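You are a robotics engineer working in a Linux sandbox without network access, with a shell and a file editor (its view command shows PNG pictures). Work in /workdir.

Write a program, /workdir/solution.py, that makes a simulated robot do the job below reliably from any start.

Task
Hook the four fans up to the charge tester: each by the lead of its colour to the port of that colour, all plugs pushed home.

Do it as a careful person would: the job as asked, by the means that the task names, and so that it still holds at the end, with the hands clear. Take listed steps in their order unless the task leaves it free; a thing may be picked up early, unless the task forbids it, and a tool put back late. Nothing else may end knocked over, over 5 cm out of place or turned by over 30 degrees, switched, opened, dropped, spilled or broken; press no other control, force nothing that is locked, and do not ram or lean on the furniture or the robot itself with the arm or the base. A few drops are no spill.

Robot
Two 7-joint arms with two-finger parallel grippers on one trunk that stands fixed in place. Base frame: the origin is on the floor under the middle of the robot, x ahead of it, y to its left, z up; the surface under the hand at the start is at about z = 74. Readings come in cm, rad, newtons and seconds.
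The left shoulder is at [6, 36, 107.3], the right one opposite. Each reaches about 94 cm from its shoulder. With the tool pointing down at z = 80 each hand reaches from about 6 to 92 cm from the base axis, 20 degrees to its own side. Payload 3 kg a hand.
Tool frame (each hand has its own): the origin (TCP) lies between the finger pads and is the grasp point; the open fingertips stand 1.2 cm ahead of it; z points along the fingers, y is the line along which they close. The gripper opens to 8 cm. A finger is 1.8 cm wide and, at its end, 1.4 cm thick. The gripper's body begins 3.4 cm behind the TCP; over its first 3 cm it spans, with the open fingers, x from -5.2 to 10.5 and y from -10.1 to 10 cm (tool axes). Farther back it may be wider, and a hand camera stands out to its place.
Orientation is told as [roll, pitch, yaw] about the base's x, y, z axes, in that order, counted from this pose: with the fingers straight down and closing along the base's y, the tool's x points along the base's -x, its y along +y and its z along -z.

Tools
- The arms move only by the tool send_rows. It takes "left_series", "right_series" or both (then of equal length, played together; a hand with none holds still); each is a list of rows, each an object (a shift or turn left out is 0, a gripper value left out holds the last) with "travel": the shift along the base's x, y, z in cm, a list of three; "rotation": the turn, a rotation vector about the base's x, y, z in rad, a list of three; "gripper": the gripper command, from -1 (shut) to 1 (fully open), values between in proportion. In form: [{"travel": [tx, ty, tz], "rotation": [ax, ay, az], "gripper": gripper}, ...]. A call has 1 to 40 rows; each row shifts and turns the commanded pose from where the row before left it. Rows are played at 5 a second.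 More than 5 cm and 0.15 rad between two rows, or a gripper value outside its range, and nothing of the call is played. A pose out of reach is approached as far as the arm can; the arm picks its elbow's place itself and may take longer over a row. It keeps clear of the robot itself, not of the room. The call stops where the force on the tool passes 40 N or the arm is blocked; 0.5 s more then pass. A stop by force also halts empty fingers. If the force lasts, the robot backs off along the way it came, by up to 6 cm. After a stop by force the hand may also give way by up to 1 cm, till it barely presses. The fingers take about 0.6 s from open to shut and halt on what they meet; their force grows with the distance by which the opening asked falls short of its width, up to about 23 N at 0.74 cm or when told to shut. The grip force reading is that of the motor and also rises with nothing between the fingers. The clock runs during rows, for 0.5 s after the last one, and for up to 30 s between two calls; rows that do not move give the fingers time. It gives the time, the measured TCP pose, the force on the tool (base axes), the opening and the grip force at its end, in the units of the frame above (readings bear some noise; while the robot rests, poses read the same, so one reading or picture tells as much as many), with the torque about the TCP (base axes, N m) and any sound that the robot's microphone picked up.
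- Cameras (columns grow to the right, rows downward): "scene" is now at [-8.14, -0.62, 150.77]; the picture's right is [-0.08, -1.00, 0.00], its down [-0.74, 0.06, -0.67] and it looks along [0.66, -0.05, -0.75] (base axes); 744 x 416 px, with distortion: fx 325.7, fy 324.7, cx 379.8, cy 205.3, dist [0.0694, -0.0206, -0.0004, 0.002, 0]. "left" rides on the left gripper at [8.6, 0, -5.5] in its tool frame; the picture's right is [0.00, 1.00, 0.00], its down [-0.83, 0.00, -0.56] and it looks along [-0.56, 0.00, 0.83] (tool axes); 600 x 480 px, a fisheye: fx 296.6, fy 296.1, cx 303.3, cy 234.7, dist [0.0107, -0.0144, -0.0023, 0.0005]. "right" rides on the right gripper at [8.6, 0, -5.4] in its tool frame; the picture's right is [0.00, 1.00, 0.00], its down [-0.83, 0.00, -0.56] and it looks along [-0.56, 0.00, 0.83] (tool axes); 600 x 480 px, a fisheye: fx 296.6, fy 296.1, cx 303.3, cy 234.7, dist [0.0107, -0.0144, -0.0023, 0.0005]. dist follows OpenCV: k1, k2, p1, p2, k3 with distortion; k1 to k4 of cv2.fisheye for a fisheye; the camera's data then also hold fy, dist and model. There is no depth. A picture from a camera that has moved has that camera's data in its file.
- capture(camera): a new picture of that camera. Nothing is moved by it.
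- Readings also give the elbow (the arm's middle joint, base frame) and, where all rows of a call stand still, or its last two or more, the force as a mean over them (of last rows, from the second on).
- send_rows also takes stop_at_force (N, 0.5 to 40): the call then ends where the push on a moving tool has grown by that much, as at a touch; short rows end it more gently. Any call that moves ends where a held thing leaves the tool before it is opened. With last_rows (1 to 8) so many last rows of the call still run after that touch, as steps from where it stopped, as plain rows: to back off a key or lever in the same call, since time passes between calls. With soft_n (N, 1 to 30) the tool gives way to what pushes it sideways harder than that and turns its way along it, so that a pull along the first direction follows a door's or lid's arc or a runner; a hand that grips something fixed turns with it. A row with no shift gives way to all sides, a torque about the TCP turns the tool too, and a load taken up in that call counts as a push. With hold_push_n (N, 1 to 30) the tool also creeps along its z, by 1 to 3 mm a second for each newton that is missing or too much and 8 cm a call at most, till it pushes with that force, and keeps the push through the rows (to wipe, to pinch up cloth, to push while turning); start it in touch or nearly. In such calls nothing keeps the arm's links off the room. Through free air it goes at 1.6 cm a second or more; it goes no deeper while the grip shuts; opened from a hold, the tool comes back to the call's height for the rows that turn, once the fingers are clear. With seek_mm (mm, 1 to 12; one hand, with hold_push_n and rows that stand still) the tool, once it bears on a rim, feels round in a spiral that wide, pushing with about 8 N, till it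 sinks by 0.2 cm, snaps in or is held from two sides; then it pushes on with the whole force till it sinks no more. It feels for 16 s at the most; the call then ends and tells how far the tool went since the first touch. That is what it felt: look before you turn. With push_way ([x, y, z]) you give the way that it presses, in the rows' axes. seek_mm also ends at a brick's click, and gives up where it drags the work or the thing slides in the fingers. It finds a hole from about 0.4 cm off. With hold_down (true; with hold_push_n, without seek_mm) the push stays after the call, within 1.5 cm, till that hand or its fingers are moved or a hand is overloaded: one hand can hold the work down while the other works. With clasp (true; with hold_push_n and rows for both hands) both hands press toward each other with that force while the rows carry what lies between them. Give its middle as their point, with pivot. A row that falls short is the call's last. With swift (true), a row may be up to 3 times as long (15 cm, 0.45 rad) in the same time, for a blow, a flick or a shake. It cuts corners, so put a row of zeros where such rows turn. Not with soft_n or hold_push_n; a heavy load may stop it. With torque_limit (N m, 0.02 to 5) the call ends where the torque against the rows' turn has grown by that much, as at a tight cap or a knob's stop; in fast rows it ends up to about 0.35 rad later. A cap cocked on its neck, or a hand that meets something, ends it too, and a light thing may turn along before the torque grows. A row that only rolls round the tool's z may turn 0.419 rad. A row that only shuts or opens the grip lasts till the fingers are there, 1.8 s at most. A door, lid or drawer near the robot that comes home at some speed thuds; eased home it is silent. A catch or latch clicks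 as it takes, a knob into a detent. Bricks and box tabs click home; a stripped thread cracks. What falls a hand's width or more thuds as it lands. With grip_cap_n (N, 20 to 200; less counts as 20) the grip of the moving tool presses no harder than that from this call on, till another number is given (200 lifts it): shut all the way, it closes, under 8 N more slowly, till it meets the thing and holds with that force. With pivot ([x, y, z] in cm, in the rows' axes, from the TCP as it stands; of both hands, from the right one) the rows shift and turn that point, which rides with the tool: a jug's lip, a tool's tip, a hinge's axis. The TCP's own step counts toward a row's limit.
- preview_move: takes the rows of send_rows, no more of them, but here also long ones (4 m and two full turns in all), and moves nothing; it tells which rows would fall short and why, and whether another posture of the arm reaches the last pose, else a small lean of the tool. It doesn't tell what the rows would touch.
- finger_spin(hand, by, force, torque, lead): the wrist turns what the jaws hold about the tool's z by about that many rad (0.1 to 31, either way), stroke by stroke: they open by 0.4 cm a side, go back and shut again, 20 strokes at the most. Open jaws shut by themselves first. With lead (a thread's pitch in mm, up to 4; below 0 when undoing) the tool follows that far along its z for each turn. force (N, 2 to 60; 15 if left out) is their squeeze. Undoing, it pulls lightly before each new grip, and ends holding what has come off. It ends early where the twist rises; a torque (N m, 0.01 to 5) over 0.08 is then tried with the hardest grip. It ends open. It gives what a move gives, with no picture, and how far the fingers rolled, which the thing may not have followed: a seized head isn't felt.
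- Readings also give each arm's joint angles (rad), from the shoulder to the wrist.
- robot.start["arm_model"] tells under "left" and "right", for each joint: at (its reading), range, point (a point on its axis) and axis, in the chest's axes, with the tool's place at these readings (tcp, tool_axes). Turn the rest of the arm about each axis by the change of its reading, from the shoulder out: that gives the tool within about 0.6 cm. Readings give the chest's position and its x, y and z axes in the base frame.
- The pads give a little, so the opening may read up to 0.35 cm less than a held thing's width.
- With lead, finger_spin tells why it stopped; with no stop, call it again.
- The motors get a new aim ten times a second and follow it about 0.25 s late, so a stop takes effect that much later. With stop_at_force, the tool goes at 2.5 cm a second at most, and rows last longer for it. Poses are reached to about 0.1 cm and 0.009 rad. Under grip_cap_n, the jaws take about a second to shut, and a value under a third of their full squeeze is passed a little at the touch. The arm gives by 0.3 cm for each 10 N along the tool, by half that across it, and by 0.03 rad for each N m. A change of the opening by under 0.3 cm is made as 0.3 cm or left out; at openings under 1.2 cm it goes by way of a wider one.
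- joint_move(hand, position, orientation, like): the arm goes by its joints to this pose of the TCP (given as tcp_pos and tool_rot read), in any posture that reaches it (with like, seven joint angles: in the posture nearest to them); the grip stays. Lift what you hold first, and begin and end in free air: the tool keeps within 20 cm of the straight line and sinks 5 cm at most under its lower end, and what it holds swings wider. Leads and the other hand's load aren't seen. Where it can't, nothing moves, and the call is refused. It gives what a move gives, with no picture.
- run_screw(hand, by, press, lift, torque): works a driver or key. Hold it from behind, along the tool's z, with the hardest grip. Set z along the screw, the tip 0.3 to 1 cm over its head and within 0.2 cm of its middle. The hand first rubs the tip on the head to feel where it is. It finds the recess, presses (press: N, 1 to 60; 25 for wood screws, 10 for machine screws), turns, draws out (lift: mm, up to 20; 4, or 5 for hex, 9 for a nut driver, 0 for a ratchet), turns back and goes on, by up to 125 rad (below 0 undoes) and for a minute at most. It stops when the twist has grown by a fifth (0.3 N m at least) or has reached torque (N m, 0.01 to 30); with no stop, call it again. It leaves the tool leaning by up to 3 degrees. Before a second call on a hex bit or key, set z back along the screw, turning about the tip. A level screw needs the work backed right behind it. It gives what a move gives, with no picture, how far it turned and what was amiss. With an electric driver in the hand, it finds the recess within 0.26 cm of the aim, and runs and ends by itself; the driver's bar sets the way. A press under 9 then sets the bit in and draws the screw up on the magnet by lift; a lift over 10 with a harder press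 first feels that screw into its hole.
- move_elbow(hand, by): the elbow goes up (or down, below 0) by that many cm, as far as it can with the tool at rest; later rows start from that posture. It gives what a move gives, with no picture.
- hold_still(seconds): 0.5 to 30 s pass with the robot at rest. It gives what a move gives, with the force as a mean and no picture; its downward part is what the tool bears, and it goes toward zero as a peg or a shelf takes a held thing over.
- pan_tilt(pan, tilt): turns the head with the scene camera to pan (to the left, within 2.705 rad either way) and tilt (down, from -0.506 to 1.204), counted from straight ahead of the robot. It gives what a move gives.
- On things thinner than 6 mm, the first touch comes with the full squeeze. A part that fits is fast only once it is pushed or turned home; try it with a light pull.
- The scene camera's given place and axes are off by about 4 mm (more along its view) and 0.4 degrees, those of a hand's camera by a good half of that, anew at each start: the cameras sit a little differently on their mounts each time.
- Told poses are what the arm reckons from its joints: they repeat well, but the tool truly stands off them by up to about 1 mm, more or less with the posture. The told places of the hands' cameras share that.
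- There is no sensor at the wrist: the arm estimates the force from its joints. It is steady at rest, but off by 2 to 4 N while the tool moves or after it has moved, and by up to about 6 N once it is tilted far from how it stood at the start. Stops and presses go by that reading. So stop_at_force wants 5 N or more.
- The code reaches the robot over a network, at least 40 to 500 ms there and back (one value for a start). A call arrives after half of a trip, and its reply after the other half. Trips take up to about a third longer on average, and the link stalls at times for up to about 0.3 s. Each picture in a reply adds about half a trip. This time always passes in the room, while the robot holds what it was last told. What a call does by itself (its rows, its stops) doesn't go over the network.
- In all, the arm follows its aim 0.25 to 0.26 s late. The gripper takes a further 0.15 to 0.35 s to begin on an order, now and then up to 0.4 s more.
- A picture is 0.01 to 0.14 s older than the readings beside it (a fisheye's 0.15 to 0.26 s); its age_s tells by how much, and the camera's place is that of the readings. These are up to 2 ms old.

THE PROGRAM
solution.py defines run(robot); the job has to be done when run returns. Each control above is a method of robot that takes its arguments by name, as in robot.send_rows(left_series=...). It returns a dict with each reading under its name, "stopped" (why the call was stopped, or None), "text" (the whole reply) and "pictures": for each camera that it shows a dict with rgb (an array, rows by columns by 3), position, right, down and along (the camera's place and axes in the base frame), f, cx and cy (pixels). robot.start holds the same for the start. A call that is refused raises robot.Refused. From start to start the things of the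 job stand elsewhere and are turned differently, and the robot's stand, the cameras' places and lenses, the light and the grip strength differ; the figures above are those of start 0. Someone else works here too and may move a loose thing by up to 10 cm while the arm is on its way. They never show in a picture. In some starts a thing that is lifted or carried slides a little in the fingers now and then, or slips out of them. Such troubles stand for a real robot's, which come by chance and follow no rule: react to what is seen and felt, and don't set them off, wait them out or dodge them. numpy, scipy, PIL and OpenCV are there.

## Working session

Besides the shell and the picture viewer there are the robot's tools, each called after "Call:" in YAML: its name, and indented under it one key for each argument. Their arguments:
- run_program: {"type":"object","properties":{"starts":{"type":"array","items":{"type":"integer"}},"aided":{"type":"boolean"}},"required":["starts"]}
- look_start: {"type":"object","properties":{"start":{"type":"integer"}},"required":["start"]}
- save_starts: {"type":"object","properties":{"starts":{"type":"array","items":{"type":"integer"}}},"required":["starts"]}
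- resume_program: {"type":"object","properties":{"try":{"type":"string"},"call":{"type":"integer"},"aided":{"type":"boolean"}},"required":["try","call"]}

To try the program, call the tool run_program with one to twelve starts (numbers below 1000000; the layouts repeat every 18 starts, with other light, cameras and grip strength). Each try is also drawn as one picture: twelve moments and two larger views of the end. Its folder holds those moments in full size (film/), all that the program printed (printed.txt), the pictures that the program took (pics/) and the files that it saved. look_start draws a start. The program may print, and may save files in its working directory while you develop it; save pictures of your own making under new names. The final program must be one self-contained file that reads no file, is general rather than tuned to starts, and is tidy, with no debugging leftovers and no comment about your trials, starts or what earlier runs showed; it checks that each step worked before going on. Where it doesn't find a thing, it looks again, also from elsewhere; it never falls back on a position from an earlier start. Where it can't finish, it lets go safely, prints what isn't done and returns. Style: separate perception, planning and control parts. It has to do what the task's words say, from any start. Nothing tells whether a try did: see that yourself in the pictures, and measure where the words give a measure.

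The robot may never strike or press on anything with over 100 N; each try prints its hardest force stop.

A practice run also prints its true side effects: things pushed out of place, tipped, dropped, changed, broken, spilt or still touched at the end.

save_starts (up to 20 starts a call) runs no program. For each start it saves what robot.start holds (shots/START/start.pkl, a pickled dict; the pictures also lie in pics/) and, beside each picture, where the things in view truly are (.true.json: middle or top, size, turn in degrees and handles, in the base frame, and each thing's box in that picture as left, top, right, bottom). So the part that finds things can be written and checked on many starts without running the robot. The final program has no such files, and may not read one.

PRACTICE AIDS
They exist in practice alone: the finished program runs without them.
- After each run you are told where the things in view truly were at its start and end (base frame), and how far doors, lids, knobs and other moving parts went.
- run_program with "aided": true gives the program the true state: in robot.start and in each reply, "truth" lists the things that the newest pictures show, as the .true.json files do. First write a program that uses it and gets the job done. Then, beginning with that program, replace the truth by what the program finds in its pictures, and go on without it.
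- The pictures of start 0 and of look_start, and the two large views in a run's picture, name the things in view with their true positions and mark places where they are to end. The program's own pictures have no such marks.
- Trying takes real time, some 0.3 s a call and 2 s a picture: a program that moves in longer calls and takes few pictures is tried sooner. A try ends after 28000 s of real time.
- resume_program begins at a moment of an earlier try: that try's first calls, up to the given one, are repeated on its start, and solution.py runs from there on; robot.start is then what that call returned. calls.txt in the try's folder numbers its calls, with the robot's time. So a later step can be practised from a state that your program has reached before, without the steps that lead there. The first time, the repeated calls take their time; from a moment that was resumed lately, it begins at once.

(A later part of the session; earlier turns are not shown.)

```bash
cd /workdir; cat src/70_control.py src/80_job.py
```

```text
# =============================================================================
# Control
# =============================================================================

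ROWS_A_SECOND = 5
ROWS_A_CALL = 40


class Setback(Exception):
    """A step has not worked."""


class Arms:
    """Moves the hands, works the fingers and takes pictures."""

    def __init__(self, robot):
        self.robot = robot
        self.readings = robot.start
        self.mounts = dict.fromkeys(HANDS)

    def stance(self, hand):
        pos = np.array(self.readings[f"{hand}_tcp_pos"], float)
        roll, pitch, yaw = self.readings[f"{hand}_tool_rot"]
        wound = SIDE[hand] * self.readings[f"{hand}_joint angles"][6] + bearing(pos - shoulder(hand))
        return Stance(pos, wound + wrap(yaw - wound), pitch, roll)

    def opening(self, hand):
        return self.readings[f"{hand}_opening"]

    def heard(self, sound):
        return any(line.startswith("heard") and sound in line for line in self.readings["text"].splitlines())

    def _send(self, series, **options):
        """Play the rows; tells whether they ran to their end."""
        try:
            self.readings = self.robot.send_rows(**{f"{hand}_series": rows for hand, rows in series.items()}, **options)
        except self.robot.Refused as refusal:
            raise Setback(f"a move was refused ({refusal})") from refusal
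        dev_sent(self, series)  # DEV
        return not self.readings["stopped"]

    def _rows(self, hand, way, speed, count=None):
        """Rows that run through the stances, easing in and out."""
        knots = np.array([s.numbers() for s in [self.stance(hand), *way]])
        legs = np.diff(knots, axis=0)
        cost = np.maximum(np.linalg.norm(legs[:, :3], axis=1) / (speed / ROWS_A_SECOND), np.abs(legs[:, 3:]).sum(axis=1) / 0.14)
        marks = np.concatenate([[0], np.cumsum(cost + 1e-6)])
        count = count or math.ceil(marks[-1]) + 2
        pace = np.minimum(np.minimum(np.arange(1, count + 1), np.arange(count, 0, -1)), 3)
        times = np.concatenate([[0], np.cumsum(pace)]) * marks[-1] / pace.sum()
        steps = np.array([np.interp(times, marks, column) for column in knots.T]).T
        tools = [Stance(s[:3], *s[3:]).tool for s in steps]
        return [{"travel": (b.pos - a.pos).tolist(), "rotation": a.turn_to(b).tolist()} for a, b in zip(tools, tools[1:])]

    def move(self, hand, *way, speed=20.0, opening=None, touch=None, settle=False):
        """Go through the stances, with touch only till the push has grown by that much.

        Tells whether the hand got to the last one.
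        """
        rows = self._rows(hand, way, speed) + [{}] * (2 if settle else 0)
        if opening is not None:
            rows[0]["gripper"] = opening / 4 - 1
        options = {} if touch is None else {"stop_at_force": touch}
        for first in range(0, len(rows), ROWS_A_CALL):
            if not self._send({hand: rows[first:first + ROWS_A_CALL]}, **options):
                break
        return self.is_at(hand, way[-1])

    def move_both(self, ways, opening=None):
        """Move both hands at once, each through its own stances."""
        count = max(len(self._rows(hand, way, 20.0)) for hand, way in ways.items())
        series = {hand: self._rows(hand, way, 20.0, count) + [{}, {}] for hand, way in ways.items()}
        for rows in series.values():
            if opening is not None:
                rows[0]["gripper"] = opening / 4 - 1
        for first in range(0, count + 2, ROWS_A_CALL):
            if not self._send({hand: rows[first:first + ROWS_A_CALL] for hand, rows in series.items()}):
                break

    def untwist(self, hand):
        """If the arm has wound itself up, set it upright again where that can be done; the hand stays."""
        joints, now = self.readings[f"{hand}_joint angles"], self.stance(hand)
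        if abs(joints[0]) > 1.1 or abs(joints[2]) > 0.55:
            swing = SIDE[hand] * bearing(now.pos - shoulder(hand))
            upright = [-swing, 0.0, 0.0, joints[3], 0.0, joints[5], SIDE[hand] * now.yaw - swing]
            DEV["calls"] += 1; print("   untwist")  # DEV
            with contextlib.suppress(self.robot.Refused):
                self.readings = self.robot.joint_move(hand=hand, position=now.pos.tolist(), like=[float(q) for q in upright],
                                                      orientation=self.readings[f"{hand}_tool_rot"])
                DEV["calls"] -= 1; dev_sent(self, [hand])  # DEV

    def is_at(self, hand, stance, within=0.5):
        now = self.stance(hand).tool
        return np.linalg.norm(now.pos - stance.pos) < within and np.linalg.norm(now.turn_to(stance.tool)) < 0.1 * within

    def grip(self, hand, opening):
        self._send({hand: [{"gripper": opening / 4 - 1}]})
        return self.opening(hand)

    def push(self, hand, way, force, seek=None):
        """Push that way, with seek feeling round for the hole first; tells whether it snapped."""
        options = {} if seek is None else {"seek_mm": seek}
        self._send({hand: [{}] * 10}, hold_push_n=force, push_way=way.tolist(), **options)
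        return self.heard("snap")

    def view(self, hand, picture):
        """The view of a picture just taken. Open fingers in it show how the camera sits."""
        tool, opening = self.stance(hand).tool, self.opening(hand)
        if self.mounts[hand] is None and opening > 7.9:
            self.mounts[hand] = fit_mount(View(picture), tool)
        view = View(picture, self.mounts[hand])
        view.mask_hand(tool, opening)
        return view

    def look(self, hand):
        reply = self.robot.capture(camera=hand)
        dev_looked(self, hand, reply)  # DEV
        return self.view(hand, reply["pictures"][hand])


# =============================================================================
# The job
# =============================================================================

MOST_MOVES = 40
MOST_MOVES = 24  # DEV
# Tries at a socket: how widely to feel for it (mm), and how much to raise the plug's nose,
# which the push itself lowers again.
INSERTIONS = ((4, 0.03), (6, 0.10), (8, -0.02))
# Where on the bench the hands' cameras aim for an overview, and from how far.
OVERVIEWS = ((-6, 24, 42), (0, 34, 36), (-10, 16, 34))
SEAT_PLAY = 0.3     # how far out of its seat a plug that is home may seem to stand


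class Job:
    """Looks, plans one move, carries it out and looks again, till all plugs are home."""

    def __init__(self, arms):
        self.arms = arms
        self.bench = None
        self.home = set()
        self.failures = collections.Counter()

    # ---- looking ----

    def look_with_both(self, stance_of):
        self.arms.move_both({hand: self.way_to(hand, stance_of(SIDE[hand])) for hand in HANDS}, opening=8.0)
        for hand in HANDS:
            self.arms.untwist(hand)
        return [self.arms.look(hand) for hand in HANDS]

    def look_from(self, hand, stance, opening=None):
        self.go_to(hand, stance, opening)
        return self.arms.look(hand)

    def go_to(self, hand, stance, opening=None):
        """Go there with one empty hand, the other one out of its way."""
        other = OTHER[hand]
        if not self.arms.is_at(other, parked(other), 3.0):
            self.arms.move(other, *self.way_to(other, parked(other)))
        self.arms.move(hand, *self.way_to(hand, stance), opening=opening, settle=True)

    def way_to(self, hand, goal):
        """Stances that lead the empty hand to the goal, over the things on the table."""
        now, safe = self.arms.stance(hand), 16.0
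        if np.linalg.norm((goal.pos - now.pos)[:2]) < 14 and abs(goal.yaw - now.yaw) < 0.5:
            return [goal]
        return [s.at_height(safe) for s in (now, goal) if s.pos[2] < TABLE_Z + safe] + [goal]

    def find_fixtures(self):
        """Find the tester and the fans from above."""
        views = [self.arms.view(hand, picture) for hand, picture in self.arms.readings["pictures"].items() if hand in HANDS]
        for x, y, distance in ((85, 18, 55), (70, 28, 50), (95, 24, 45)):
            views = views[-2:] + self.look_with_both(lambda side: looking_at(at_height((x, side * y), 0), distance, 0, 0.87))
            self.bench = find_bench(views[-2:]) or find_bench(views)
            if self.bench:
                return
        raise Setback("the tester and the four fans were not found")

    def survey_sockets(self):
        """Measure each socket in near views from the front."""
        bench, views = self.bench, []
        heading = bench.frame.heading
        targets = [s.pos for key, s in bench.sockets.items() if key[1] == "narrow"]
        targets += list(bench.frame.outer([(0, y, SOCKET_HEIGHT) for y in (-8, -2, 2, 8)]))
        missing = set(bench.sockets)
        for distance, dip in ((17, 0.6), (15, 0.55), (19, 0.5)):
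            for target in sorted(targets, key=lambda p: -p[1]):
                views.append(self.look_from(self.nearer_hand(target), looking_at(target, distance, heading, dip)))
            for key in sorted(missing):
                socket = locate_socket(views, bench.sockets[key], key)
                if socket is not None:
                    bench.sockets[key] = socket
                    missing.remove(key)
            if not missing:
                return align_ports(bench)
            targets, views = [bench.sockets[key].outer([0, y, 0]) for key in missing for y in (-6, 0, 6)], []
        raise Setback("not all sockets were found")

    def nearer_hand(self, place):
        return "left" if self.bench.frame.inner(place)[1] > 0 else "right"

    def seated(self):
        return [Plug(*key, seat(self.bench.sockets[key])) for key in sorted(self.home)]

    def read(self, views, points, wanted, close=False):
        seated = self.seated()
        scene = read_scene(views, points, self.bench.fixtures() + [plug.box() for plug in seated], wanted, close)
        scene.seated = seated
        return scene

    def overview(self, x, y, distance):
        """Look the table over: which plugs are still in, and where the others lie."""
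        frame = self.bench.frame
        views = self.look_with_both(lambda side: looking_at(frame.outer([x, side * y, 0]), distance, frame.heading, 1.2))
        table = self.bench.table = self.bench.table or find_table(views, frame)
        self.home = {key for key in self.home if seat_gap(views, self.bench, key) < math.inf or self.inspect(key) < math.inf}
        points = sheet(frame.shifted(0.55 * UP), (table.low[0] - 2, 15), (table.low[1] - 2, table.high[1] + 2), 0.15)
        return self.read(views, points, set(self.bench.sockets) - self.home)

    def inspect(self, key):
        """How far the plug stands out of its seat, by a near view from above."""
        socket = self.bench.sockets[key]
        stance = looking_at(socket.outer([12, 0, 0]), 24, socket.heading, 0.72)
        return seat_gap([self.look_from(self.nearer_hand(socket.pos), stance)], self.bench, key)

    def close_in(self, move, scene):
        """Hover over the plug and plan again from a near view, till plan and view agree."""
        for looks in range(4):
            grasp = move.grasp
            hover = Stance(at_height(grasp.stance.pos, CARRY_HEIGHT + 1), grasp.stance.yaw, max(grasp.stance.pitch, 0.0))
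            view = self.look_from(grasp.hand, hover, max(grasp.opening, 2.6))
            points = sheet(Pose(at_height(grasp.plug.pose.pos, 0.4), self.bench.frame.axes), (-13, 13), (-13, 13), 0.1)
            near = self.read([view], points, {grasp.plug.key, grasp.plug.mate} - self.home, close=True)
            plug = next((plug for plug in near.plugs if plug.key == grasp.plug.key), None)
            if plug is None:
                raise Setback("it no longer lies where it was seen")
            dev_plug("close", plug)  # DEV
            if plug.misfit > grasp.plug.misfit + 0.07 and np.linalg.norm(plug.pose.pos - grasp.plug.pose.pos) < 1.5:
                plug = grasp.plug
            scene = scene.updated(near, plug, 8.0)

            def alike(other):
                return (other.grasp.hand == grasp.hand and abs(other.grasp.stance.yaw - grasp.stance.yaw) < 0.4
                        and np.linalg.norm(other.grasp.stance.pos - grasp.stance.pos) < 3.5)
            moves = Planner(scene, self.bench, self.failures).moves(plug, move.only_shifts)
            best = min(moves, key=lambda other: other.cost - 1.5 * alike(other), default=None)
            if best and alike(best):
                return best
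            if looks and np.linalg.norm(plug.pose.pos - grasp.plug.pose.pos) < 0.5:
                return move
            if best is None:
                raise Setback("there is no room to take it")
            move = best
        raise Setback("it doesn't lie still")

    # ---- handling ----

    def take(self, grasp):
        arms, hand = self.arms, grasp.hand
        above = [grasp.stance.at_height(CARRY_HEIGHT), grasp.stance.at_height(CARRY_HEIGHT - 2)]
        if not arms.move(hand, *above, speed=10.0, opening=grasp.opening):
            raise Setback("the hand didn't get over it")
        arms.move(hand, grasp.stance, speed=2.5, touch=7.0)
        if not arms.is_at(hand, grasp.stance, 0.65):
            raise Setback("the fingers met something beside it")
        least, most = grasp.span
        opening = arms.grip(hand, least - 0.2 if grasp.style == "lengthwise" else 0.0)
        if not least < opening < most:
            raise Setback(f"the fingers closed to {opening:.2f} cm")

    def carry(self, hand, *way, **options):
        width = self.arms.opening(hand)
        self.arms.move(hand, *way, **options)
        dev_trace(self, hand)  # DEV
        if self.arms.opening(hand) < min(0.8, width / 2):
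            raise Setback("it slipped out of the fingers")
        if not self.arms.is_at(hand, way[-1], 2.0):
            raise Setback("the hand was held up on its way")

    def set_down(self, grasp, rest):
        arms, hand = self.arms, grasp.hand
        self.carry(hand, rest.at_height(CARRY_HEIGHT - 1), speed=12.0)
        if grasp.plug.on_edge:
            tilt = {"pitch": 0.7} if grasp.style == "lengthwise" else {"roll": math.copysign(0.6, -math.sin(rest.yaw))}
            self.carry(hand, replace(rest.at_height(4.5), **tilt), speed=5.0, touch=10.0)
        else:
            self.carry(hand, rest.shifted(1.5 * UP), speed=10.0)
            arms.move(hand, rest, speed=2.5, touch=7.0)

    def plug_in(self, grasp):
        """Bring the held plug before its socket, see how it sits in the fingers and push it home."""
        arms, hand, plug = self.arms, grasp.hand, grasp.plug
        socket, hold = self.bench.sockets[plug.key], grasp.hold
        inward = socket.axes[:, 0]
        way = [facing(hold, socket, 10.0, CARRY_HEIGHT - SOCKET_HEIGHT)]
        for seek, nose_up in INSERTIONS:
            self.carry(hand, *way, showing(socket), speed=15.0, settle=True)
            hold = read_hold(arms.look(hand), arms.stance(hand).tool, plug, hold)
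            if hold is None:
                raise Setback("it doesn't show between the fingers")
            dev_plug("held", Plug(*plug.key, arms.stance(hand).tool @ hold))  # DEV
            home = facing(hold, socket, nose_up=nose_up)
            if abs(home.pitch) > 0.55 or clearance(home, PLUG_WIDTH[plug.kind], self.bench.fixtures()) < 0.05:
                raise Setback("it has shifted in the fingers")
            self.carry(hand, home.shifted(-3.0 * inward), home.shifted(-(PLUG_TIP[plug.kind] + 0.5) * inward), speed=7.0)
            snapped = arms.push(hand, inward, 26.0, seek)
            if not snapped and (home.pos - arms.stance(hand).pos) @ inward < 0.5:
                snapped = arms.push(hand, inward, 30.0)
            print("   pushed", snapped, ((arms.stance(hand).pos - home.pos) @ socket.axes).round(2))  # DEV
            if snapped:
                self.home.add(plug.key)
                return
            self.carry(hand, arms.stance(hand).shifted(-2.5 * inward), speed=3.0)
            way = []
        raise Setback("it didn't snap in")

    def let_go(self, hand, opening):
        self.arms.grip(hand, opening)
        now = self.arms.stance(hand)
        if now.pos[2] < TABLE_Z + CARRY_HEIGHT + 3:
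            self.arms.move(hand, now.at_height(CARRY_HEIGHT + 3), speed=12.0)

    def put_back(self, grasp):
        """Lower whatever the hand still holds onto the open table."""
        arms, hand, frame = self.arms, grasp.hand, self.bench.frame
        now = arms.stance(hand)
        if arms.opening(hand) < 0.1 or now.pos[2] < TABLE_Z + 2.5:
            return
        x, y, height = frame.inner(now.pos)
        over = Stance(frame.outer([np.clip(x, -26, -14), np.clip(y, -50, 50), height]), now.yaw, grasp.stance.pitch)
        arms.move(hand, over, over.at_height(2.2), speed=10.0, touch=10.0)

    def deliver(self, move):
        """Bring the plug that has been taken to its socket, or to its new place on the table."""
        grasp = move.grasp
        if grasp.plug.in_socket:
            self.home.discard(grasp.plug.key)
            self.carry(grasp.hand, grasp.stance.shifted(-4.0 * grasp.plug.pose.axes[:, 0]), speed=2.5)
        self.carry(grasp.hand, self.arms.stance(grasp.hand).at_height(CARRY_HEIGHT), speed=12.0)
        for way in move.lay:
            self.carry(grasp.hand, *way, speed=15.0, settle=True)
            self.arms.untwist(grasp.hand)
        if move.rest:
            self.set_down(grasp, move.rest)
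        else:
            self.plug_in(grasp)

    def carry_out(self, move, scene):
        taken = False
        try:
            if move.grasp.plug.in_socket:
                self.go_to(move.grasp.hand, move.grasp.stance.at_height(CARRY_HEIGHT + 1))
            else:
                move = self.close_in(move, scene)
            grasp = move.grasp; print("MOVE", grasp.plug.key, grasp.hand, grasp.style, grasp.stance.numbers().round(2), "cost", round(move.cost, 1), "lay" if move.lay else "", move.rest and move.rest.numbers().round(2))  # DEV
            self.take(move.grasp)
            taken = True
            self.deliver(move)
        except Setback as setback:
            plug = move.grasp.plug
            print(f"The {plug.kind} {plug.colour} plug needs another go: {setback}.")
            self.failures[plug.key, move.grasp.style] += 0.3 if taken else 1.0
            if taken:
                self.put_back(move.grasp)
        self.let_go(move.grasp.hand, move.grasp.opening)

    # ---- the whole ----

    def find_unseated(self, keys):
        """Look at these plugs from near; gives one that sits in its socket without being home, if any."""
        for key in sorted(keys, key=lambda key: self.bench.sockets[key].pos[1]):
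            gap = self.inspect(key)
            if gap == math.inf:
                self.home.discard(key)
            elif gap > SEAT_PLAY:
                return Plug(*key, seat(self.bench.sockets[key], gap))
        return None

    def next_move(self):
        """Look and plan; gives the move and its scene, or None when all plugs are seen to be home."""
        if len(self.home) == len(self.bench.sockets):
            unseated = self.find_unseated(self.home)
            if unseated:
                return Planner(Scene(), self.bench, self.failures).replugging(unseated, False), None
            if len(self.home) == len(self.bench.sockets):
                return None
        for variant in OVERVIEWS:
            scene = self.overview(*variant)
            dev_scene(self, scene)  # DEV
            planner = Planner(scene, self.bench, self.failures)
            move = planner.next_move()
            begun = [plug for plug in scene.seated if plug.mate not in self.home]
            if move and (not begun or move.grasp.plug.mate in self.home):
                return move, scene
        move = next(filter(None, (planner.replugging(plug, True) for plug in begun)), move)
        if move is None:
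            raise Setback("no loose plug can be taken")
        return move, scene

    def hook_up(self):
        if not dev_resume(self):  # DEV
            self.find_fixtures(); self.survey_sockets()  # DEV
        #FINAL self.find_fixtures()
        #FINAL self.survey_sockets()
        for _ in range(MOST_MOVES):
            dev_state(self)  # DEV
            step = self.next_move()
            if step is None:
                return
            self.carry_out(*step)
        raise Setback("too many tries")

    def withdraw(self):
        self.arms.move_both({hand: self.way_to(hand, parked(hand)) for hand in HANDS})

    def report(self):
        loose = [f"{kind} {colour}" for colour in COLOURS for kind in KINDS if (colour, kind) not in self.home]
        print(f"Not done; plugs not home: {', '.join(loose)}." if loose else "All four fans are hooked up.")


def run(robot):
    job = Job(Arms(robot))
    try:
        job.hook_up()
    except (Setback, robot.Refused) as trouble:
        print(f"Stopping: {trouble}.")
    job.withdraw()
    job.report()
```

```bash
cd /workdir/dev; cat hooks.py faults.py lib.py ed.py short.sh brief.sh part.sh; cat t_plan.py
```

```text
# ---- development hooks ----
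import builtins, pickle, base64
DEV = {"calls": 0, "truth": {}, "log": []}
RESUME = None
np.set_printoptions(precision=3, suppress=True, linewidth=220)


def print(*a):
    line = " ".join(str(x) for x in a)
    with open("log.txt", "a") as f:
        f.write(line + "\n")
    if not line.startswith((" ", "(", "MOVE", "STATE")):
        builtins.print(f"[{DEV['calls']}]", line)


def dev_sent(arms, series):
    DEV["calls"] += 1
    r = arms.readings
    for h in series:
        print("     #%d" % DEV["calls"], r["time"], h[0], r[h + "_tcp_pos"], r[h + "_tool_rot"], "F", r[h + "_wrist_force"], r[h + "_opening"], r[h + "_grasp_force"], "q", *np.round(r[h + "_joint angles"], 1), *[l[:230].replace("; the commanded pose is now the measured one", "") for l in r["text"].splitlines() if not l.startswith(("left_", "right_", "chest", "head", "time", "left joints", "right joints"))])


def dev_looked(arms, hand, reply):
    DEV["calls"] += 1
    print("     #%d look" % DEV["calls"], hand, arms.opening(hand))
    for t in reply.get("truth", []):
        DEV["truth"][t["name"]] = t


def dev_plug(tag, plug):
    t = DEV["truth"].get(f"{plug.kind} {plug.colour} plug")
    extra = ""
    if t:
        extra = f"true-est {plug.pose.inner(t['centre']).round(2)} dyaw {math.degrees(wrap(math.radians(t['yaw'] + 90) - plug.pose.heading)):.0f} tilt {t['tilt']} z {t['foot_top_z']}"
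    print("  ", tag, plug.key, plug.pose.pos.round(1), f"{math.degrees(plug.pose.heading):.0f} rise {math.degrees(math.asin(plug.pose.axes[2, 0])):.0f}", "EDGE" if plug.on_edge else "", f"{plug.misfit:.3f}", extra)


def dev_scene(job, scene):
    for p in scene.plugs:
        dev_plug("seen", p)
    lost = set(job.bench.sockets) - job.home - {p.key for p in scene.plugs}
    if lost:
        print("   unseen", lost)


def dev_trace(job, hand):
    if TRACE:
        DEV["calls"] += 1
        r = job.arms.robot.capture(camera="scene")
        print("     #%d scene" % DEV["calls"], [(t["name"], t["centre"], t["yaw"], t["tilt"]) for t in r.get("truth", []) if "plug" in t["name"] and (t["centre"][2] > 78 or abs(t["tilt"] - 90) > 10)])


def dev_state(job):
    b = job.bench
    flat = lambda p: (p.pos.tolist(), p.heading)
    print("STATE", DEV["calls"], repr(dict(frame=flat(b.frame), sockets={k: flat(s) for k, s in b.sockets.items()}, home=sorted(job.home), failures=dict(job.failures), calls=DEV["calls"], mounts={h: None if m is None else m.tolist() for h, m in job.arms.mounts.items()})))


def dev_bench(state):
    pose = lambda f: Pose(np.array(f[0]), turned(f[1]))
    return Bench(pose(state["frame"]), {k: pose(s) for k, s in state["sockets"].items()})


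def dev_resume(job):
    if RESUME is None:
        return False
    job.bench = dev_bench(RESUME)
    job.home = set(RESUME["home"])
    job.failures.update(RESUME["failures"])
    job.arms.mounts = {h: None if m is None else np.array(m) for h, m in RESUME["mounts"].items()}
    DEV["calls"] = RESUME["calls"]
    return True


TRACE = False


import random
_move, _rng = Arms.move, random.Random()


def _faulty(self, hand, *way, **kw):
    held = 0.2 < self.opening(hand) < 1.9 and self.readings[hand + "_grasp_force"] > 15
    if not hasattr(self, "faults"):
        self.faults = 0; _rng.seed(str(self.readings["left_tcp_pos"]) + str(self.robot.start["pictures"]["left"]["f"]))
    if held and self.faults < 4 and _rng.random() < 0.13:
        rows = self._rows(hand, way, kw.get("speed", 20.0))
        self.faults += 1
        self._send({hand: rows[:min(40, _rng.randint(1, len(rows)))]}, **({"stop_at_force": kw["touch"]} if kw.get("touch") else {}))
        print("MOVE FAULT", self.stance(hand).numbers().round(1))
        self.grip(hand, self.opening(hand) + 1.0); self.grip(hand, 0.0)
        if self.opening(hand) < 0.8:
            return False
    return _move(self, hand, *way, **kw)


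Arms.move = _faulty
import glob,pickle,json,sys,os,numpy as np
for _f in sorted(glob.glob('/workdir/src/*.py')):
    exec(compile(open(_f).read(),_f,'exec'))
from util import load,save,montage
np.set_printoptions(precision=3,suppress=True,linewidth=200)
def start(s): return pickle.load(open(f'/workdir/shots/{s}/start.pkl','rb'))
def truth(s):
    T={}
    for c in ['scene','left','right']:
        for t in json.load(open(f'/workdir/shots/{s}/pics/000_{c}.true.json'))['things']: T[t['name']]=t
    return T
def toolof(d,h): return Pose(np.array(d[h+'_tcp_pos'],float),tool_axes(*d[h+'_tool_rot'][::-1]))
def handviews(d):
    vs=[]
    for h in HANDS:
        v=View(d['pictures'][h],fit_mount(View(d['pictures'][h]),toolof(d,h)));v.mask_hand(toolof(d,h),8);vs.append(v)
    return vs
_CAM=Pose(np.array([8.57,0.0,-5.5]),np.array([[0,1,0],[-0.827,0,-0.562],[-0.562,0,0.827]]).T)
def runview(path,mount=None,opening=8):
    p=load(path);v=View(p,mount)
    if v.fisheye:
        v.tool=View(p).pose@_CAM.inverse();v.mask_hand(v.tool,opening)
    return v
def runmounts(run):
    out={}
    for h in HANDS:
        v=runview(f'{run}/pics/000_{h}');out[h]=fit_mount(v,v.tool)
    return out
def trueplug(t):
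    k,c,_=t['name'].split();hd=math.radians(t['yaw']+90)
    return Plug(c,k,Pose(np.array(t['centre'])-direction(hd)*(0.2 if k=='wide' else 0.1),turned(hd)))
def drawplug(v,p,r=50,s=4):
    m=np.round(v.project(p.pose.pos)).astype(int)
    im=cv2.resize(cv2.getRectSubPix(v.rgb.astype(np.uint8),(2*r+1,2*r+1),(float(m[0]),float(m[1]))),None,fx=s,fy=s,interpolation=cv2.INTER_CUBIC)
    for so in plug_solids(p.kind):
        q=(v.project(p.pose.outer(so))-m+r+0.5)*s-0.5
        cv2.polylines(im,[cv2.convexHull(np.round(q).astype(np.int32))],True,(255,0,0),1)
    cv2.putText(im,f'{p.kind} {p.misfit:.3f}',(3,15),0,0.5,(255,255,255),1)
    return im
import re,ast
exec(open('/workdir/dev/hooks.py').read().split('def dev_bench')[1].split('def dev_resume')[0].join(['def dev_bench','']))
class Run:
    def __init__(s,name):
        s.dir=glob.glob(f'/workdir/runs/{name}')[0];s.lines=open(s.dir+'/log.txt').read().splitlines()
        s.states={int(l.split()[1]):eval(l.split(' ',2)[2]) for l in s.lines if l.startswith('STATE')}
        s.mounts={h:None for h in HANDS}
        if s.states:
            st=next(iter(s.states.values()));s.bench=dev_bench(st);s.mounts={h:np.array(m) for h,m in st['mounts'].items()}
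            s.bench.table=Box(s.bench.frame,(-34,-60.4,-50),(50,60.4,50))
        s.looks={int(m[1]):(m[2],float(m[3]),i) for i,l in enumerate(s.lines) for m in [re.match(r'\s+#(\d+) look (\w+) ([\d.]+)',l)] if m}
        caps=[int(m[1]) for l in s.lines for m in [re.match(r'\s+#(\d+) (look|scene)',l)] if m]
        fs=sorted((f for f in glob.glob(s.dir+'/pics/*.png')),key=lambda f:int(os.path.basename(f).split('_')[0]))
        s.files=dict(zip(caps,fs[-len(caps):])); assert len(fs)>=len(caps)
    def view(s,n):
        h,o,_=s.looks[n];assert h in s.files[n];return runview(s.files[n],s.mounts[h],o)
    def state(s,n): return s.states[max(k for k in s.states if k<=n)]
    def before(s,i,pat): return next(l for l in s.lines[i::-1] if re.search(pat,l))
    def followed(s,pat): return [n for n,(h,o,i) in s.looks.items() if i+1<len(s.lines) and re.search(pat,s.lines[i+1])]
def sub(path, a, b):
    path='/workdir/'+path
    s=open(path).read(); assert s.count(a)==1,(path,s.count(a),a); open(path,'w').write(s.replace(a,b,1))
def cut(path, a, b, new):
    """replace from the start of a up to the start of b (None: the end)"""
    path='/workdir/'+path
    s=open(path).read(); assert s.count(a)==1,(path,s.count(a),a); i=s.index(a); j=len(s) if b is None else s.index(b,i)
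    open(path,'w').write(s[:i]+new+s[j:])
#!/bin/bash
# one line a run: the moves
for r in "$@"; do echo -n "$r: "; awk '/^ +#/{n=$1} /^MOVE|^The|^Stop|unseen|pushed False|pop|refused/{print n, $0}' /workdir/runs/$r/log.txt | python3 -c "
import sys,re
o=[]
for l in sys.stdin:
    m=re.match(r\"#(\d+) MOVE \('(\w)\w+', '(\w)\w+'\) (\w)\w+ (\w\w\w)\w* \[(.*?)\] cost ([\d.]+) (lay)? ?(None|\[)\",l)
    if m:
        s=[float(x) for x in m[6].split()]
        o.append(f'{m[1]}:{m[2]}{m[3]}'+('' if m[5]=='ahe' else '-'+m[5])+(f' p{s[4]}' if s[4] else '')+(' r' if s[5] else '')+(' L' if m[8] else '')+(' S' if m[9]=='[' else '')+(f' c{m[7]}' if float(m[7])>4 else ''))
    else: o.append('<'+re.sub(r' +',' ',re.sub(r'needs another go|#\d+ [\d.]+ [lr] .*heard','',l.strip()))[:70]+'>')
print(', '.join(o))"; done
#!/bin/bash
# brief.sh RUN : moves and setbacks with call numbers
awk '/^ +#/{n=$1} /^MOVE|^The|^Stop|unseen|pushed False|pop/{print n, $0}' /workdir/runs/$1/log.txt | sed 's/ q [-0-9. ]*/ /; s/  */ /g' | cut -c1-${2:-170}
#!/bin/bash
# part.sh RUN from to
awk "/#$2 /,/#$3 /" /workdir/runs/$1/log.txt | grep -vE "${4:-seen|STATE|options}" | sed 's/ q [-0-9. ]*/ /; s/  */ /g' | cut -c1-250
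from lib import *
import time,pickle
L=pickle.load(open('layouts.pkl','rb'))
def ideal(s):
    l=L[s];so={k:np.array(v[0]) for k,v in l['sockets'].items()}
    hd=bearing(so['pink','narrow']-so['blue','narrow'])-math.pi/2
    fr=Pose(at_height(np.mean(list(so.values()),axis=0),0),turned(hd))
    Y={('pink','narrow'):31.5,('green','narrow'):19.5,('green','wide'):7.8,('blue','wide'):2.6,('pink','wide'):-2.6,('yellow','wide'):-7.8,('yellow','narrow'):-19.5,('blue','narrow'):-31.5}
    b=Bench(fr,{k:Pose(fr.outer([0,y,3.6]),fr.axes) for k,y in Y.items()},Box(fr,(-34,-60.4,-50),(50,60.4,50)))
    sc=Scene([Plug(*k,lying(np.array(p),h,k[1])) for k,p,h in l['plugs']])
    for c in COLOURS:
        a,e=[p.pose.pos for p in sc.plugs if p.colour==c];sc.cords[c]=np.linspace(a,e,200)
    return b,sc
if __name__=='__main__':
  for s in range(18):
    b,sc=ideal(s);out=[];t0=time.time();pl=Planner(sc,b,collections.Counter())
    for c in COLOURS:
        ms=by_cost(m for p in sc.plugs if p.colour==c for m in pl.moves(p))
        if not ms: out.append(c+' NONE');continue
        m=ms[0];g=m.grasp
        if m.cost>3.5 or m.rest: out.append(f"{'LAY ' if m.lay else ''}{c[0]}{g.plug.kind[0]}{b.frame.inner(g.plug.pose.pos)[:2].round().astype(int)} {g.hand[0]} {g.style[:3]} {g.stance.yaw:.1f} {g.stance.pitch} c{m.cost:.1f}"+(f" ->{b.frame.inner(m.rest.pos)[:2].round().astype(int)}" if m.rest else ''))
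    print(s,round(time.time()-t0,1),'|'.join(out))
    import io,contextlib
    with contextlib.redirect_stdout(io.StringIO()): m=pl.next_move()
    print('      first',*m.grasp.plug.key,'shift' if m.rest and not m.lay else '')
```

```bash
cd /workdir/dev; ls ../runs | tail -12; bash short.sh 021_start54 021_start58 021_start61
```

```text
018_start47
018_start50
018_start51
018_start53
019_start51
020_start51
021_start54
021_start57
021_start58
021_start61
021_start65
021_start70
021_start54: 27:pn S c9.2, 42:pw-cor r S c10.7, 57:bw L, <#64 MOVE FAULT [ 53.7 -43.7 126.9 1.5 -0. 0. ]>, <#66 The wide blue plug : it slipped out of the fingers.>, 73:pw L, <#83 MOVE FAULT [56.8 -9.7 78.4 -0. -0. -0. ]>, <#85 The wide pink plug : it slipped out of the fingers.>, 94:pw, 110:pn, <#115 MOVE FAULT [44.7 30.5 83. 1.6 0. 0. ]>, <#117 The narrow pink plug : it slipped out of the fingers.>, 125:pn, 141:bw S, <#145 MOVE FAULT [ 56.9 -48.7 82.3 0.2 0. -0. ]>, <#147 The wide blue plug : it slipped out of the fingers.>, 155:bw S c4.6, 169:bw S c4.4, 184:bw S c4.4, 201:bw S c4.5, <#216 The wide blue plug : it no longer lies where it was seen.>, 224:gw L, 244:gn, 263:bw-rev S c6.5, 280:bw-rev S c6.5, 298:bw-rev S c6.3, 316:bw-rev S c6.2, 334:bw-rev S c6.3, 352:bw-rev S c6.1, 370:bw-rev S c6.1, 388:bw-rev S c6.3, 406:bw-rev S c6.1, <#414 Stopping: too many tries.>
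021_start58: <#28 The wide yellow plug : it no longer lies where it was seen.>, 36:gw L, <#41 MOVE FAULT [38.1 49.7 90.5 1.7 -0. -0. ]>, <#43 The wide green plug : it slipped out of the fingers.>, 50:gw L, 70:gn, <#74 MOVE FAULT [38.6 46.3 81. 1.7 -0. 0. ]>, <#76 The narrow green plug : it slipped out of the fingers.>, 84:gn, 101:bw p-0.25 L, <#108 MOVE FAULT [ 44.3 -27.1 118.3 1.6 -0.2 0. ]>, <#110 The wide blue plug : it slipped out of the fingers.>, 117:bw S, 132:bw S, <#147 The wide blue plug : it no longer lies where it was seen.>, <#157 The wide blue plug : it no longer lies where it was seen.>, <#167 The wide blue plug : it no longer lies where it was seen.>, <#175 The wide yellow plug : it no longer lies where it was seen.>, 183:pw L c5.5, <#188 MOVE FAULT [56.8 32. 89. 1.8 -0. 0. ]>, <#190 The wide pink plug : it slipped out of the fingers.>, 197:pw L, 217:pn, <#233 The wide blue plug : it no longer lies where it was seen.>, <#241 The wide yellow plug : it no longer lies where it was seen.>, <#249 The wide blue plug : it no longer lies where it was seen.>, <#257 The narrow blue plug : it no longer lies where it was seen.>, <#265 The wide yellow plug : it no longer lies where it was seen.>, 273:yn S c10.6, 288:yn S c9.7, 303:yn S c10.5, 318:yw-cor S c16.6, <#327 Stopping: too many tries.>
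021_start61: 27:yw p-0.25 L, 47:yn, <#54 MOVE FAULT [ 72.9 -31.7 78.4 -0. 0. 0. ]>, <#56 The narrow yellow plug : it slipped out of the fingers.>, 64:yn-cor S c7.4, <#68 MOVE FAULT [ 71.7 -35.6 75.8 1.4 -0. 0. ]>, <#70 The narrow yellow plug : the hand was held up on its way.>, 78:yn-cor S c8.0, 93:yn, <#97 MOVE FAULT [ 53.4 -27.8 82.9 3.3 -0. 0. ]>, <#99 The narrow yellow plug : it slipped out of the fingers.>, 107:yn, <#110 The narrow yellow plug : the fingers closed to 1.47 cm.>, 118:yn, <#121 The narrow yellow plug : the fingers closed to 1.47 cm.>, 129:yn c5.2, <#132 The narrow yellow plug : the fingers closed to 1.47 cm.>, 140:yn c7.2, <#143 The narrow yellow plug : the fingers closed to 1.47 cm.>, 151:yn c9.2, <#154 The narrow yellow plug : the fingers closed to 1.47 cm.>, 162:yn c11.2, <#165 The narrow yellow plug : the fingers closed to 1.47 cm.>, 173:yn c13.2, <#176 The narrow yellow plug : the fingers closed to 1.47 cm.>, 184:yn c15.2, <#187 The narrow yellow plug : the fingers closed to 1.44 cm.>, 195:yn c17.2, <#198 The narrow yellow plug : the fingers closed to 1.44 cm.>, 206:yn c19.2, <#209 The narrow yellow plug : the fingers closed to 1.47 cm.>, 217:yn c21.2, <#220 The narrow yellow plug : the fingers closed to 1.47 cm.>, 228:yn c23.2, <#231 The narrow yellow plug : the fingers closed to 1.47 cm.>, 239:yn c25.2, <#242 The narrow yellow plug : the fingers closed to 1.47 cm.>, 250:yn c27.2, <#253 The narrow yellow plug : the fingers closed to 1.44 cm.>, 266:yw L, <#270 : pop>, 292:yw L, <#296 : pop>, 317:yw L, <#321 : pop>, <#328 MOVE FAULT [ 71.5 -20. 78.3 -0. -0. 0. ]>, <#330 The wide yellow plug : it slipped out of the fingers.>, 338:yw p-0.25, 359:yw L, <#363 : pop>, <#373 Stopping: too many tries.>
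```

```bash
cd /workdir/dev; bash part.sh 021_start54 147 300 "STATE|#[0-9]+ [0-9.]+ [lr]|look|seat|pink|yellow" | head -70
```

```text
The wide blue plug needs another go: it slipped out of the fingers.
 seen ('green', 'narrow') [ 45.6 -44.8 74.5] -83 rise 0 0.011 true-est [-0.01 0.17 -0. ] dyaw 0 tilt 90 z [74.0, 75.0]
 seen ('green', 'wide') [39.6 5.6 74.5] 98 rise -0 0.010 true-est [ 0.27 -0.13 -0. ] dyaw -1 tilt 90 z [74.0, 75.0]
 seen ('blue', 'wide') [ 56.1 -47.6 74.5] 23 rise -0 0.054 true-est [0.11 0.12 0.3 ] dyaw -23 tilt 90 z [74.0, 75.7]
 seen ('blue', 'narrow') [ 53.9 -53.1 74.5] 111 rise -0 0.014 true-est [ 0.03 -0.23 0.2 ] dyaw 91 tilt 91 z [74.0, 75.4]
 close ('blue', 'wide') [ 56.1 -47.4 74.9] 25 rise 0 EDGE 0.011 true-est [ 0.09 -0.06 0.03] dyaw -25 tilt 90 z [74.0, 75.7]
MOVE ('blue', 'wide') right ahead [ 55.79 -47.56 75.33 0.43 0. 0. ] cost 4.6 [ 54.92 -43.25 75.53 0.57 0. 0. ]
 seen ('green', 'narrow') [ 45.6 -44.9 74.5] -83 rise 0 0.012 true-est [-0.06 0.17 -0. ] dyaw -0 tilt 90 z [74.0, 75.0]
 seen ('green', 'wide') [39.6 5.6 74.5] 97 rise -0 0.011 true-est [ 0.24 -0.12 -0. ] dyaw -0 tilt 90 z [74.0, 75.0]
 seen ('blue', 'wide') [ 55.9 -44.2 74.5] 19 rise -0 0.067 true-est [0.16 0.14 0.3 ] dyaw -31 tilt 90 z [74.0, 75.7]
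 seen ('blue', 'narrow') [ 55.2 -52.8 74.5] 104 rise -0 0.016 true-est [ 0.05 -0.18 0.1 ] dyaw 158 tilt 90 z [74.0, 75.3]
 close ('blue', 'wide') [ 55.8 -44.1 74.9] 20 rise 0 EDGE 0.011 true-est [ 0.2 -0.06 -0.02] dyaw -32 tilt 90 z [74.0, 75.7]
MOVE ('blue', 'wide') right ahead [ 55.49 -44.21 75.33 0.35 0. 0. ] cost 4.4 [ 54.91 -41.22 75.53 0.44 0. 0. ]
 untwist
 seen ('green', 'narrow') [ 45.7 -44.8 74.5] -83 rise 0 0.012 true-est [-0.03 0.15 -0. ] dyaw 0 tilt 90 z [74.0, 75.0]
 seen ('green', 'wide') [39.6 5.6 74.5] 97 rise -0 0.010 true-est [ 0.27 -0.12 -0. ] dyaw -0 tilt 90 z [74.0, 75.0]
 seen ('blue', 'wide') [ 55.8 -42.1 74.5] 12 rise -0 0.087 true-est [0.09 0.09 0.3 ] dyaw -31 tilt 90 z [74.0, 75.7]
 seen ('blue', 'narrow') [ 56.9 -52.3 74.5] 84 rise -0 0.021 true-est [ 0.05 -0.13 0.1 ] dyaw 159 tilt 90 z [74.0, 75.3]
 close ('blue', 'wide') [ 55.7 -42. 74.9] 14 rise 0 EDGE 0.013 true-est [ 0.17 -0.06 0.01] dyaw -33 tilt 90 z [74.0, 75.7]
MOVE ('blue', 'wide') right ahead [ 55.39 -42.11 75.33 0.24 0. 0. ] cost 4.4 [ 54.9 -39.18 75.53 0.34 0. 0. ]
 untwist
 seen ('green', 'wide') [39.6 5.6 74.5] 97 rise -0 0.009 true-est [ 0.28 -0.1 -0. ] dyaw -0 tilt 90 z [74.0, 75.0]
 seen ('green', 'narrow') [ 45.6 -44.8 74.5] -84 rise 0 0.014 true-est [-0.02 0.18 -0. ] dyaw 1 tilt 90 z [74.0, 75.0]
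 seen ('blue', 'narrow') [ 55.7 -39.9 74.5] 8 rise -0 0.015 true-est [ 0.61 -12.48 0.02] dyaw -144 tilt 90 z [74.0, 75.3]
 seen ('blue', 'wide') [ 57.9 -52.2 74.5] 65 rise 0 0.105 true-est [10.32 7.28 0.3 ] dyaw -113 tilt 90 z [74.0, 75.7]
 close ('blue', 'wide') [ 55.6 -39.9 74.9] 10 rise -0 EDGE 0.022 true-est [ 0.12 -0.05 -0.13] dyaw -58 tilt 90 z [74.0, 75.7]
 close ('blue', 'wide') [ 55.5 -39.9 74.9] 9 rise 0 EDGE 0.013 true-est [ 0.16 -0.06 -0.04] dyaw -57 tilt 90 z [74.0, 75.7]
MOVE ('blue', 'wide') right ahead [ 55.2 -39.92 75.33 0.16 0. 0. ] cost 4.5 [ 54.91 -35.17 75.53 0.31 0. 0. ]
 untwist
 seen ('green', 'narrow') [ 45.6 -44.9 74.5] -83 rise 0 0.012 true-est [-0.04 0.17 -0. ] dyaw 0 tilt 90 z [74.0, 75.0]
 seen ('green', 'wide') [39.6 5.6 74.5] 97 rise -0 0.010 true-est [ 0.3 -0.12 -0. ] dyaw 0 tilt 90 z [74.0, 75.0]
 seen ('blue', 'wide') [ 58.9 -52.6 74.5] 43 rise 0 0.087 true-est [ 9.07 14.3 0.23] dyaw -76 tilt 90 z [74.0, 75.7]
 seen ('blue', 'narrow') [ 55.9 -36. 74.5] 3 rise 0 0.020 true-est [ 2.11 -16.64 -0.05] dyaw -162 tilt 90 z [74.0, 75.3]
The wide blue plug needs another go: it no longer lies where it was seen.
 seen ('green', 'narrow') [ 45.6 -44.9 74.5] -83 rise 0 0.012 true-est [-0.05 0.18 -0. ] dyaw -0 tilt 90 z [74.0, 75.0]
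 seen ('green', 'wide') [39.6 5.6 74.5] 97 rise -0 0.010 true-est [ 0.28 -0.12 -0. ] dyaw -0 tilt 90 z [74.0, 75.0]
 seen ('blue', 'narrow') [ 55.9 -36. 74.5] 3 rise -0 0.021 true-est [ 2.08 -16.63 -0.05] dyaw -162 tilt 90 z [74.0, 75.3]
 seen ('blue', 'wide') [ 58.9 -52.6 74.5] 43 rise 0 0.086 true-est [ 9.26 14.23 0.24] dyaw -76 tilt 90 z [74.0, 75.7]
 close ('green', 'wide') [39.8 5.9 74.5] 97 rise 1 0.006 true-est [ 0.03 0.14 -0.01] dyaw -0 tilt 90 z [74.0, 75.0]
MOVE ('green', 'wide') left ahead [39.89 5.54 75.33 1.39 0. 0. ] cost 2.7 lay None
 untwist
 hold misfit 0.01 [ 0.04 -0.02 0.04] [0. 0.002 0.003]
 held ('green', 'wide') [56.7 0.8 77.7] -0 rise 0 0.000 true-est [-0.02 -0.06 -0.02] dyaw -1 tilt 91 z [77.2, 78.3]
 pushed True [-0.03 0.07 0.14]
 seen ('green', 'narrow') [43.8 41.3 74.5] 97 rise 0 0.016 true-est [ 0.24 -0.06 -0. ] dyaw -0 tilt 90 z [74.0, 75.0]
 seen ('blue', 'wide') [50.6 -9. 74.5] 47 rise -0 0.097 true-est [-0.17 -0.2 0.31] dyaw -38 tilt 90 z [74.0, 75.7]
 seen ('blue', 'narrow') [ 58.5 -53.1 74.5] -37 rise 0 0.030 true-est [-0.06 0.28 0.1 ] dyaw 77 tilt 90 z [74.0, 75.3]
 close ('green', 'narrow') [43.9 41.7 74.5] 97 rise -0 0.006 true-est [-0.19 0.08 -0. ] dyaw 0 tilt 90 z [74.0, 75.0]
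MOVE ('green', 'narrow') left ahead [43.9 41.35 75.33 1.69 0. 0. ] cost 0.0 None
 hold misfit 0.009 [ 0.01 -0.01 -0.11] [-0.003 -0.01 0.009]
 held ('green', 'narrow') [56.7 12.6 77.7] -0 rise 1 0.000 true-est [-0.2 -0.05 0.04] dyaw 0 tilt 90 z [77.2, 78.2]
 pushed True [-0.01 0.02 0.04]
 seen ('blue', 'wide') [50.6 -9. 74.5] 47 rise -0 0.105 true-est [-0.17 -0.21 0.31] dyaw -38 tilt 90 z [74.0, 75.7]
 seen ('blue', 'narrow') [ 58.5 -53.1 74.5] -38 rise 0 0.031 true-est [-0.08 0.28 0.1 ] dyaw 78 tilt 90 z [74.0, 75.3]
 close ('blue', 'wide') [50.5 -9.4 74.9] 43 rise 0 EDGE 0.013 true-est [ 0.17 -0.06 -0.05] dyaw -34 tilt 90 z [74.0, 75.7]
 close ('blue', 'wide') [50.6 -9.2 74.9] 43 rise -0 EDGE 0.014 true-est [-0.07 -0.06 0.04] dyaw -34 tilt 90 z [74.0, 75.7]
MOVE ('blue', 'wide') left reversed [50.36 -9.46 75.33 -2.4 0. 0. ] cost 6.5 [47.08 -9.3 75.53 -2.31 0. 0. ]
 seen ('blue', 'wide') [47.8 -8.3 74.5] 54 rise -0 0.096 true-est [-0.19 -0.22 0.31] dyaw -31 tilt 90 z [74.0, 75.7]
 seen ('blue', 'narrow') [ 58.4 -53.1 74.5] -45 rise 0 0.029 true-est [-0.1 0.29 0.1 ] dyaw 75 tilt 90 z [74.0, 75.3]
 close ('blue', 'wide') [47.8 -8.8 74.9] 48 rise 0 EDGE 0.010 true-est [ 0.18 -0.06 -0.07] dyaw -25 tilt 90 z [74.0, 75.7]
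 close ('blue', 'wide') [48. -8.5 74.9] 49 rise -0 EDGE 0.012 true-est [-0.08 -0.06 -0.01] dyaw -26 tilt 90 z [74.0, 75.7]
MOVE ('blue', 'wide') left reversed [47.74 -8.81 75.33 -2.29 0. 0. ] cost 6.5 [ 45.09 -11.3 75.53 -2.27 0. 0. ]
 untwist
 seen ('blue', 'wide') [ 45.7 -10.1 74.5] 56 rise -0 0.096 true-est [-0.23 -0.27 0.31] dyaw -31 tilt 90 z [74.0, 75.7]
 seen ('blue', 'narrow') [ 58.5 -53.2 74.5] -40 rise 0 0.028 true-est [-0.11 0.25 0.1 ] dyaw 77 tilt 90 z [74.0, 75.3]
 close ('blue', 'wide') [ 45.7 -10.5 74.9] 51 rise 0 EDGE 0.011 true-est [ 0.15 -0.06 -0.04] dyaw -26 tilt 90 z [74.0, 75.7]
 close ('blue', 'wide') [ 45.9 -10.3 74.9] 52 rise -0 EDGE 0.011 true-est [-0.15 -0.06 0.05] dyaw -27 tilt 90 z [74.0, 75.7]
MOVE ('blue', 'wide') left reversed [ 45.63 -10.53 75.33 -2.24 0. 0. ] cost 6.3 [41.16 -7.33 75.53 -2.06 0. 0. ]
```

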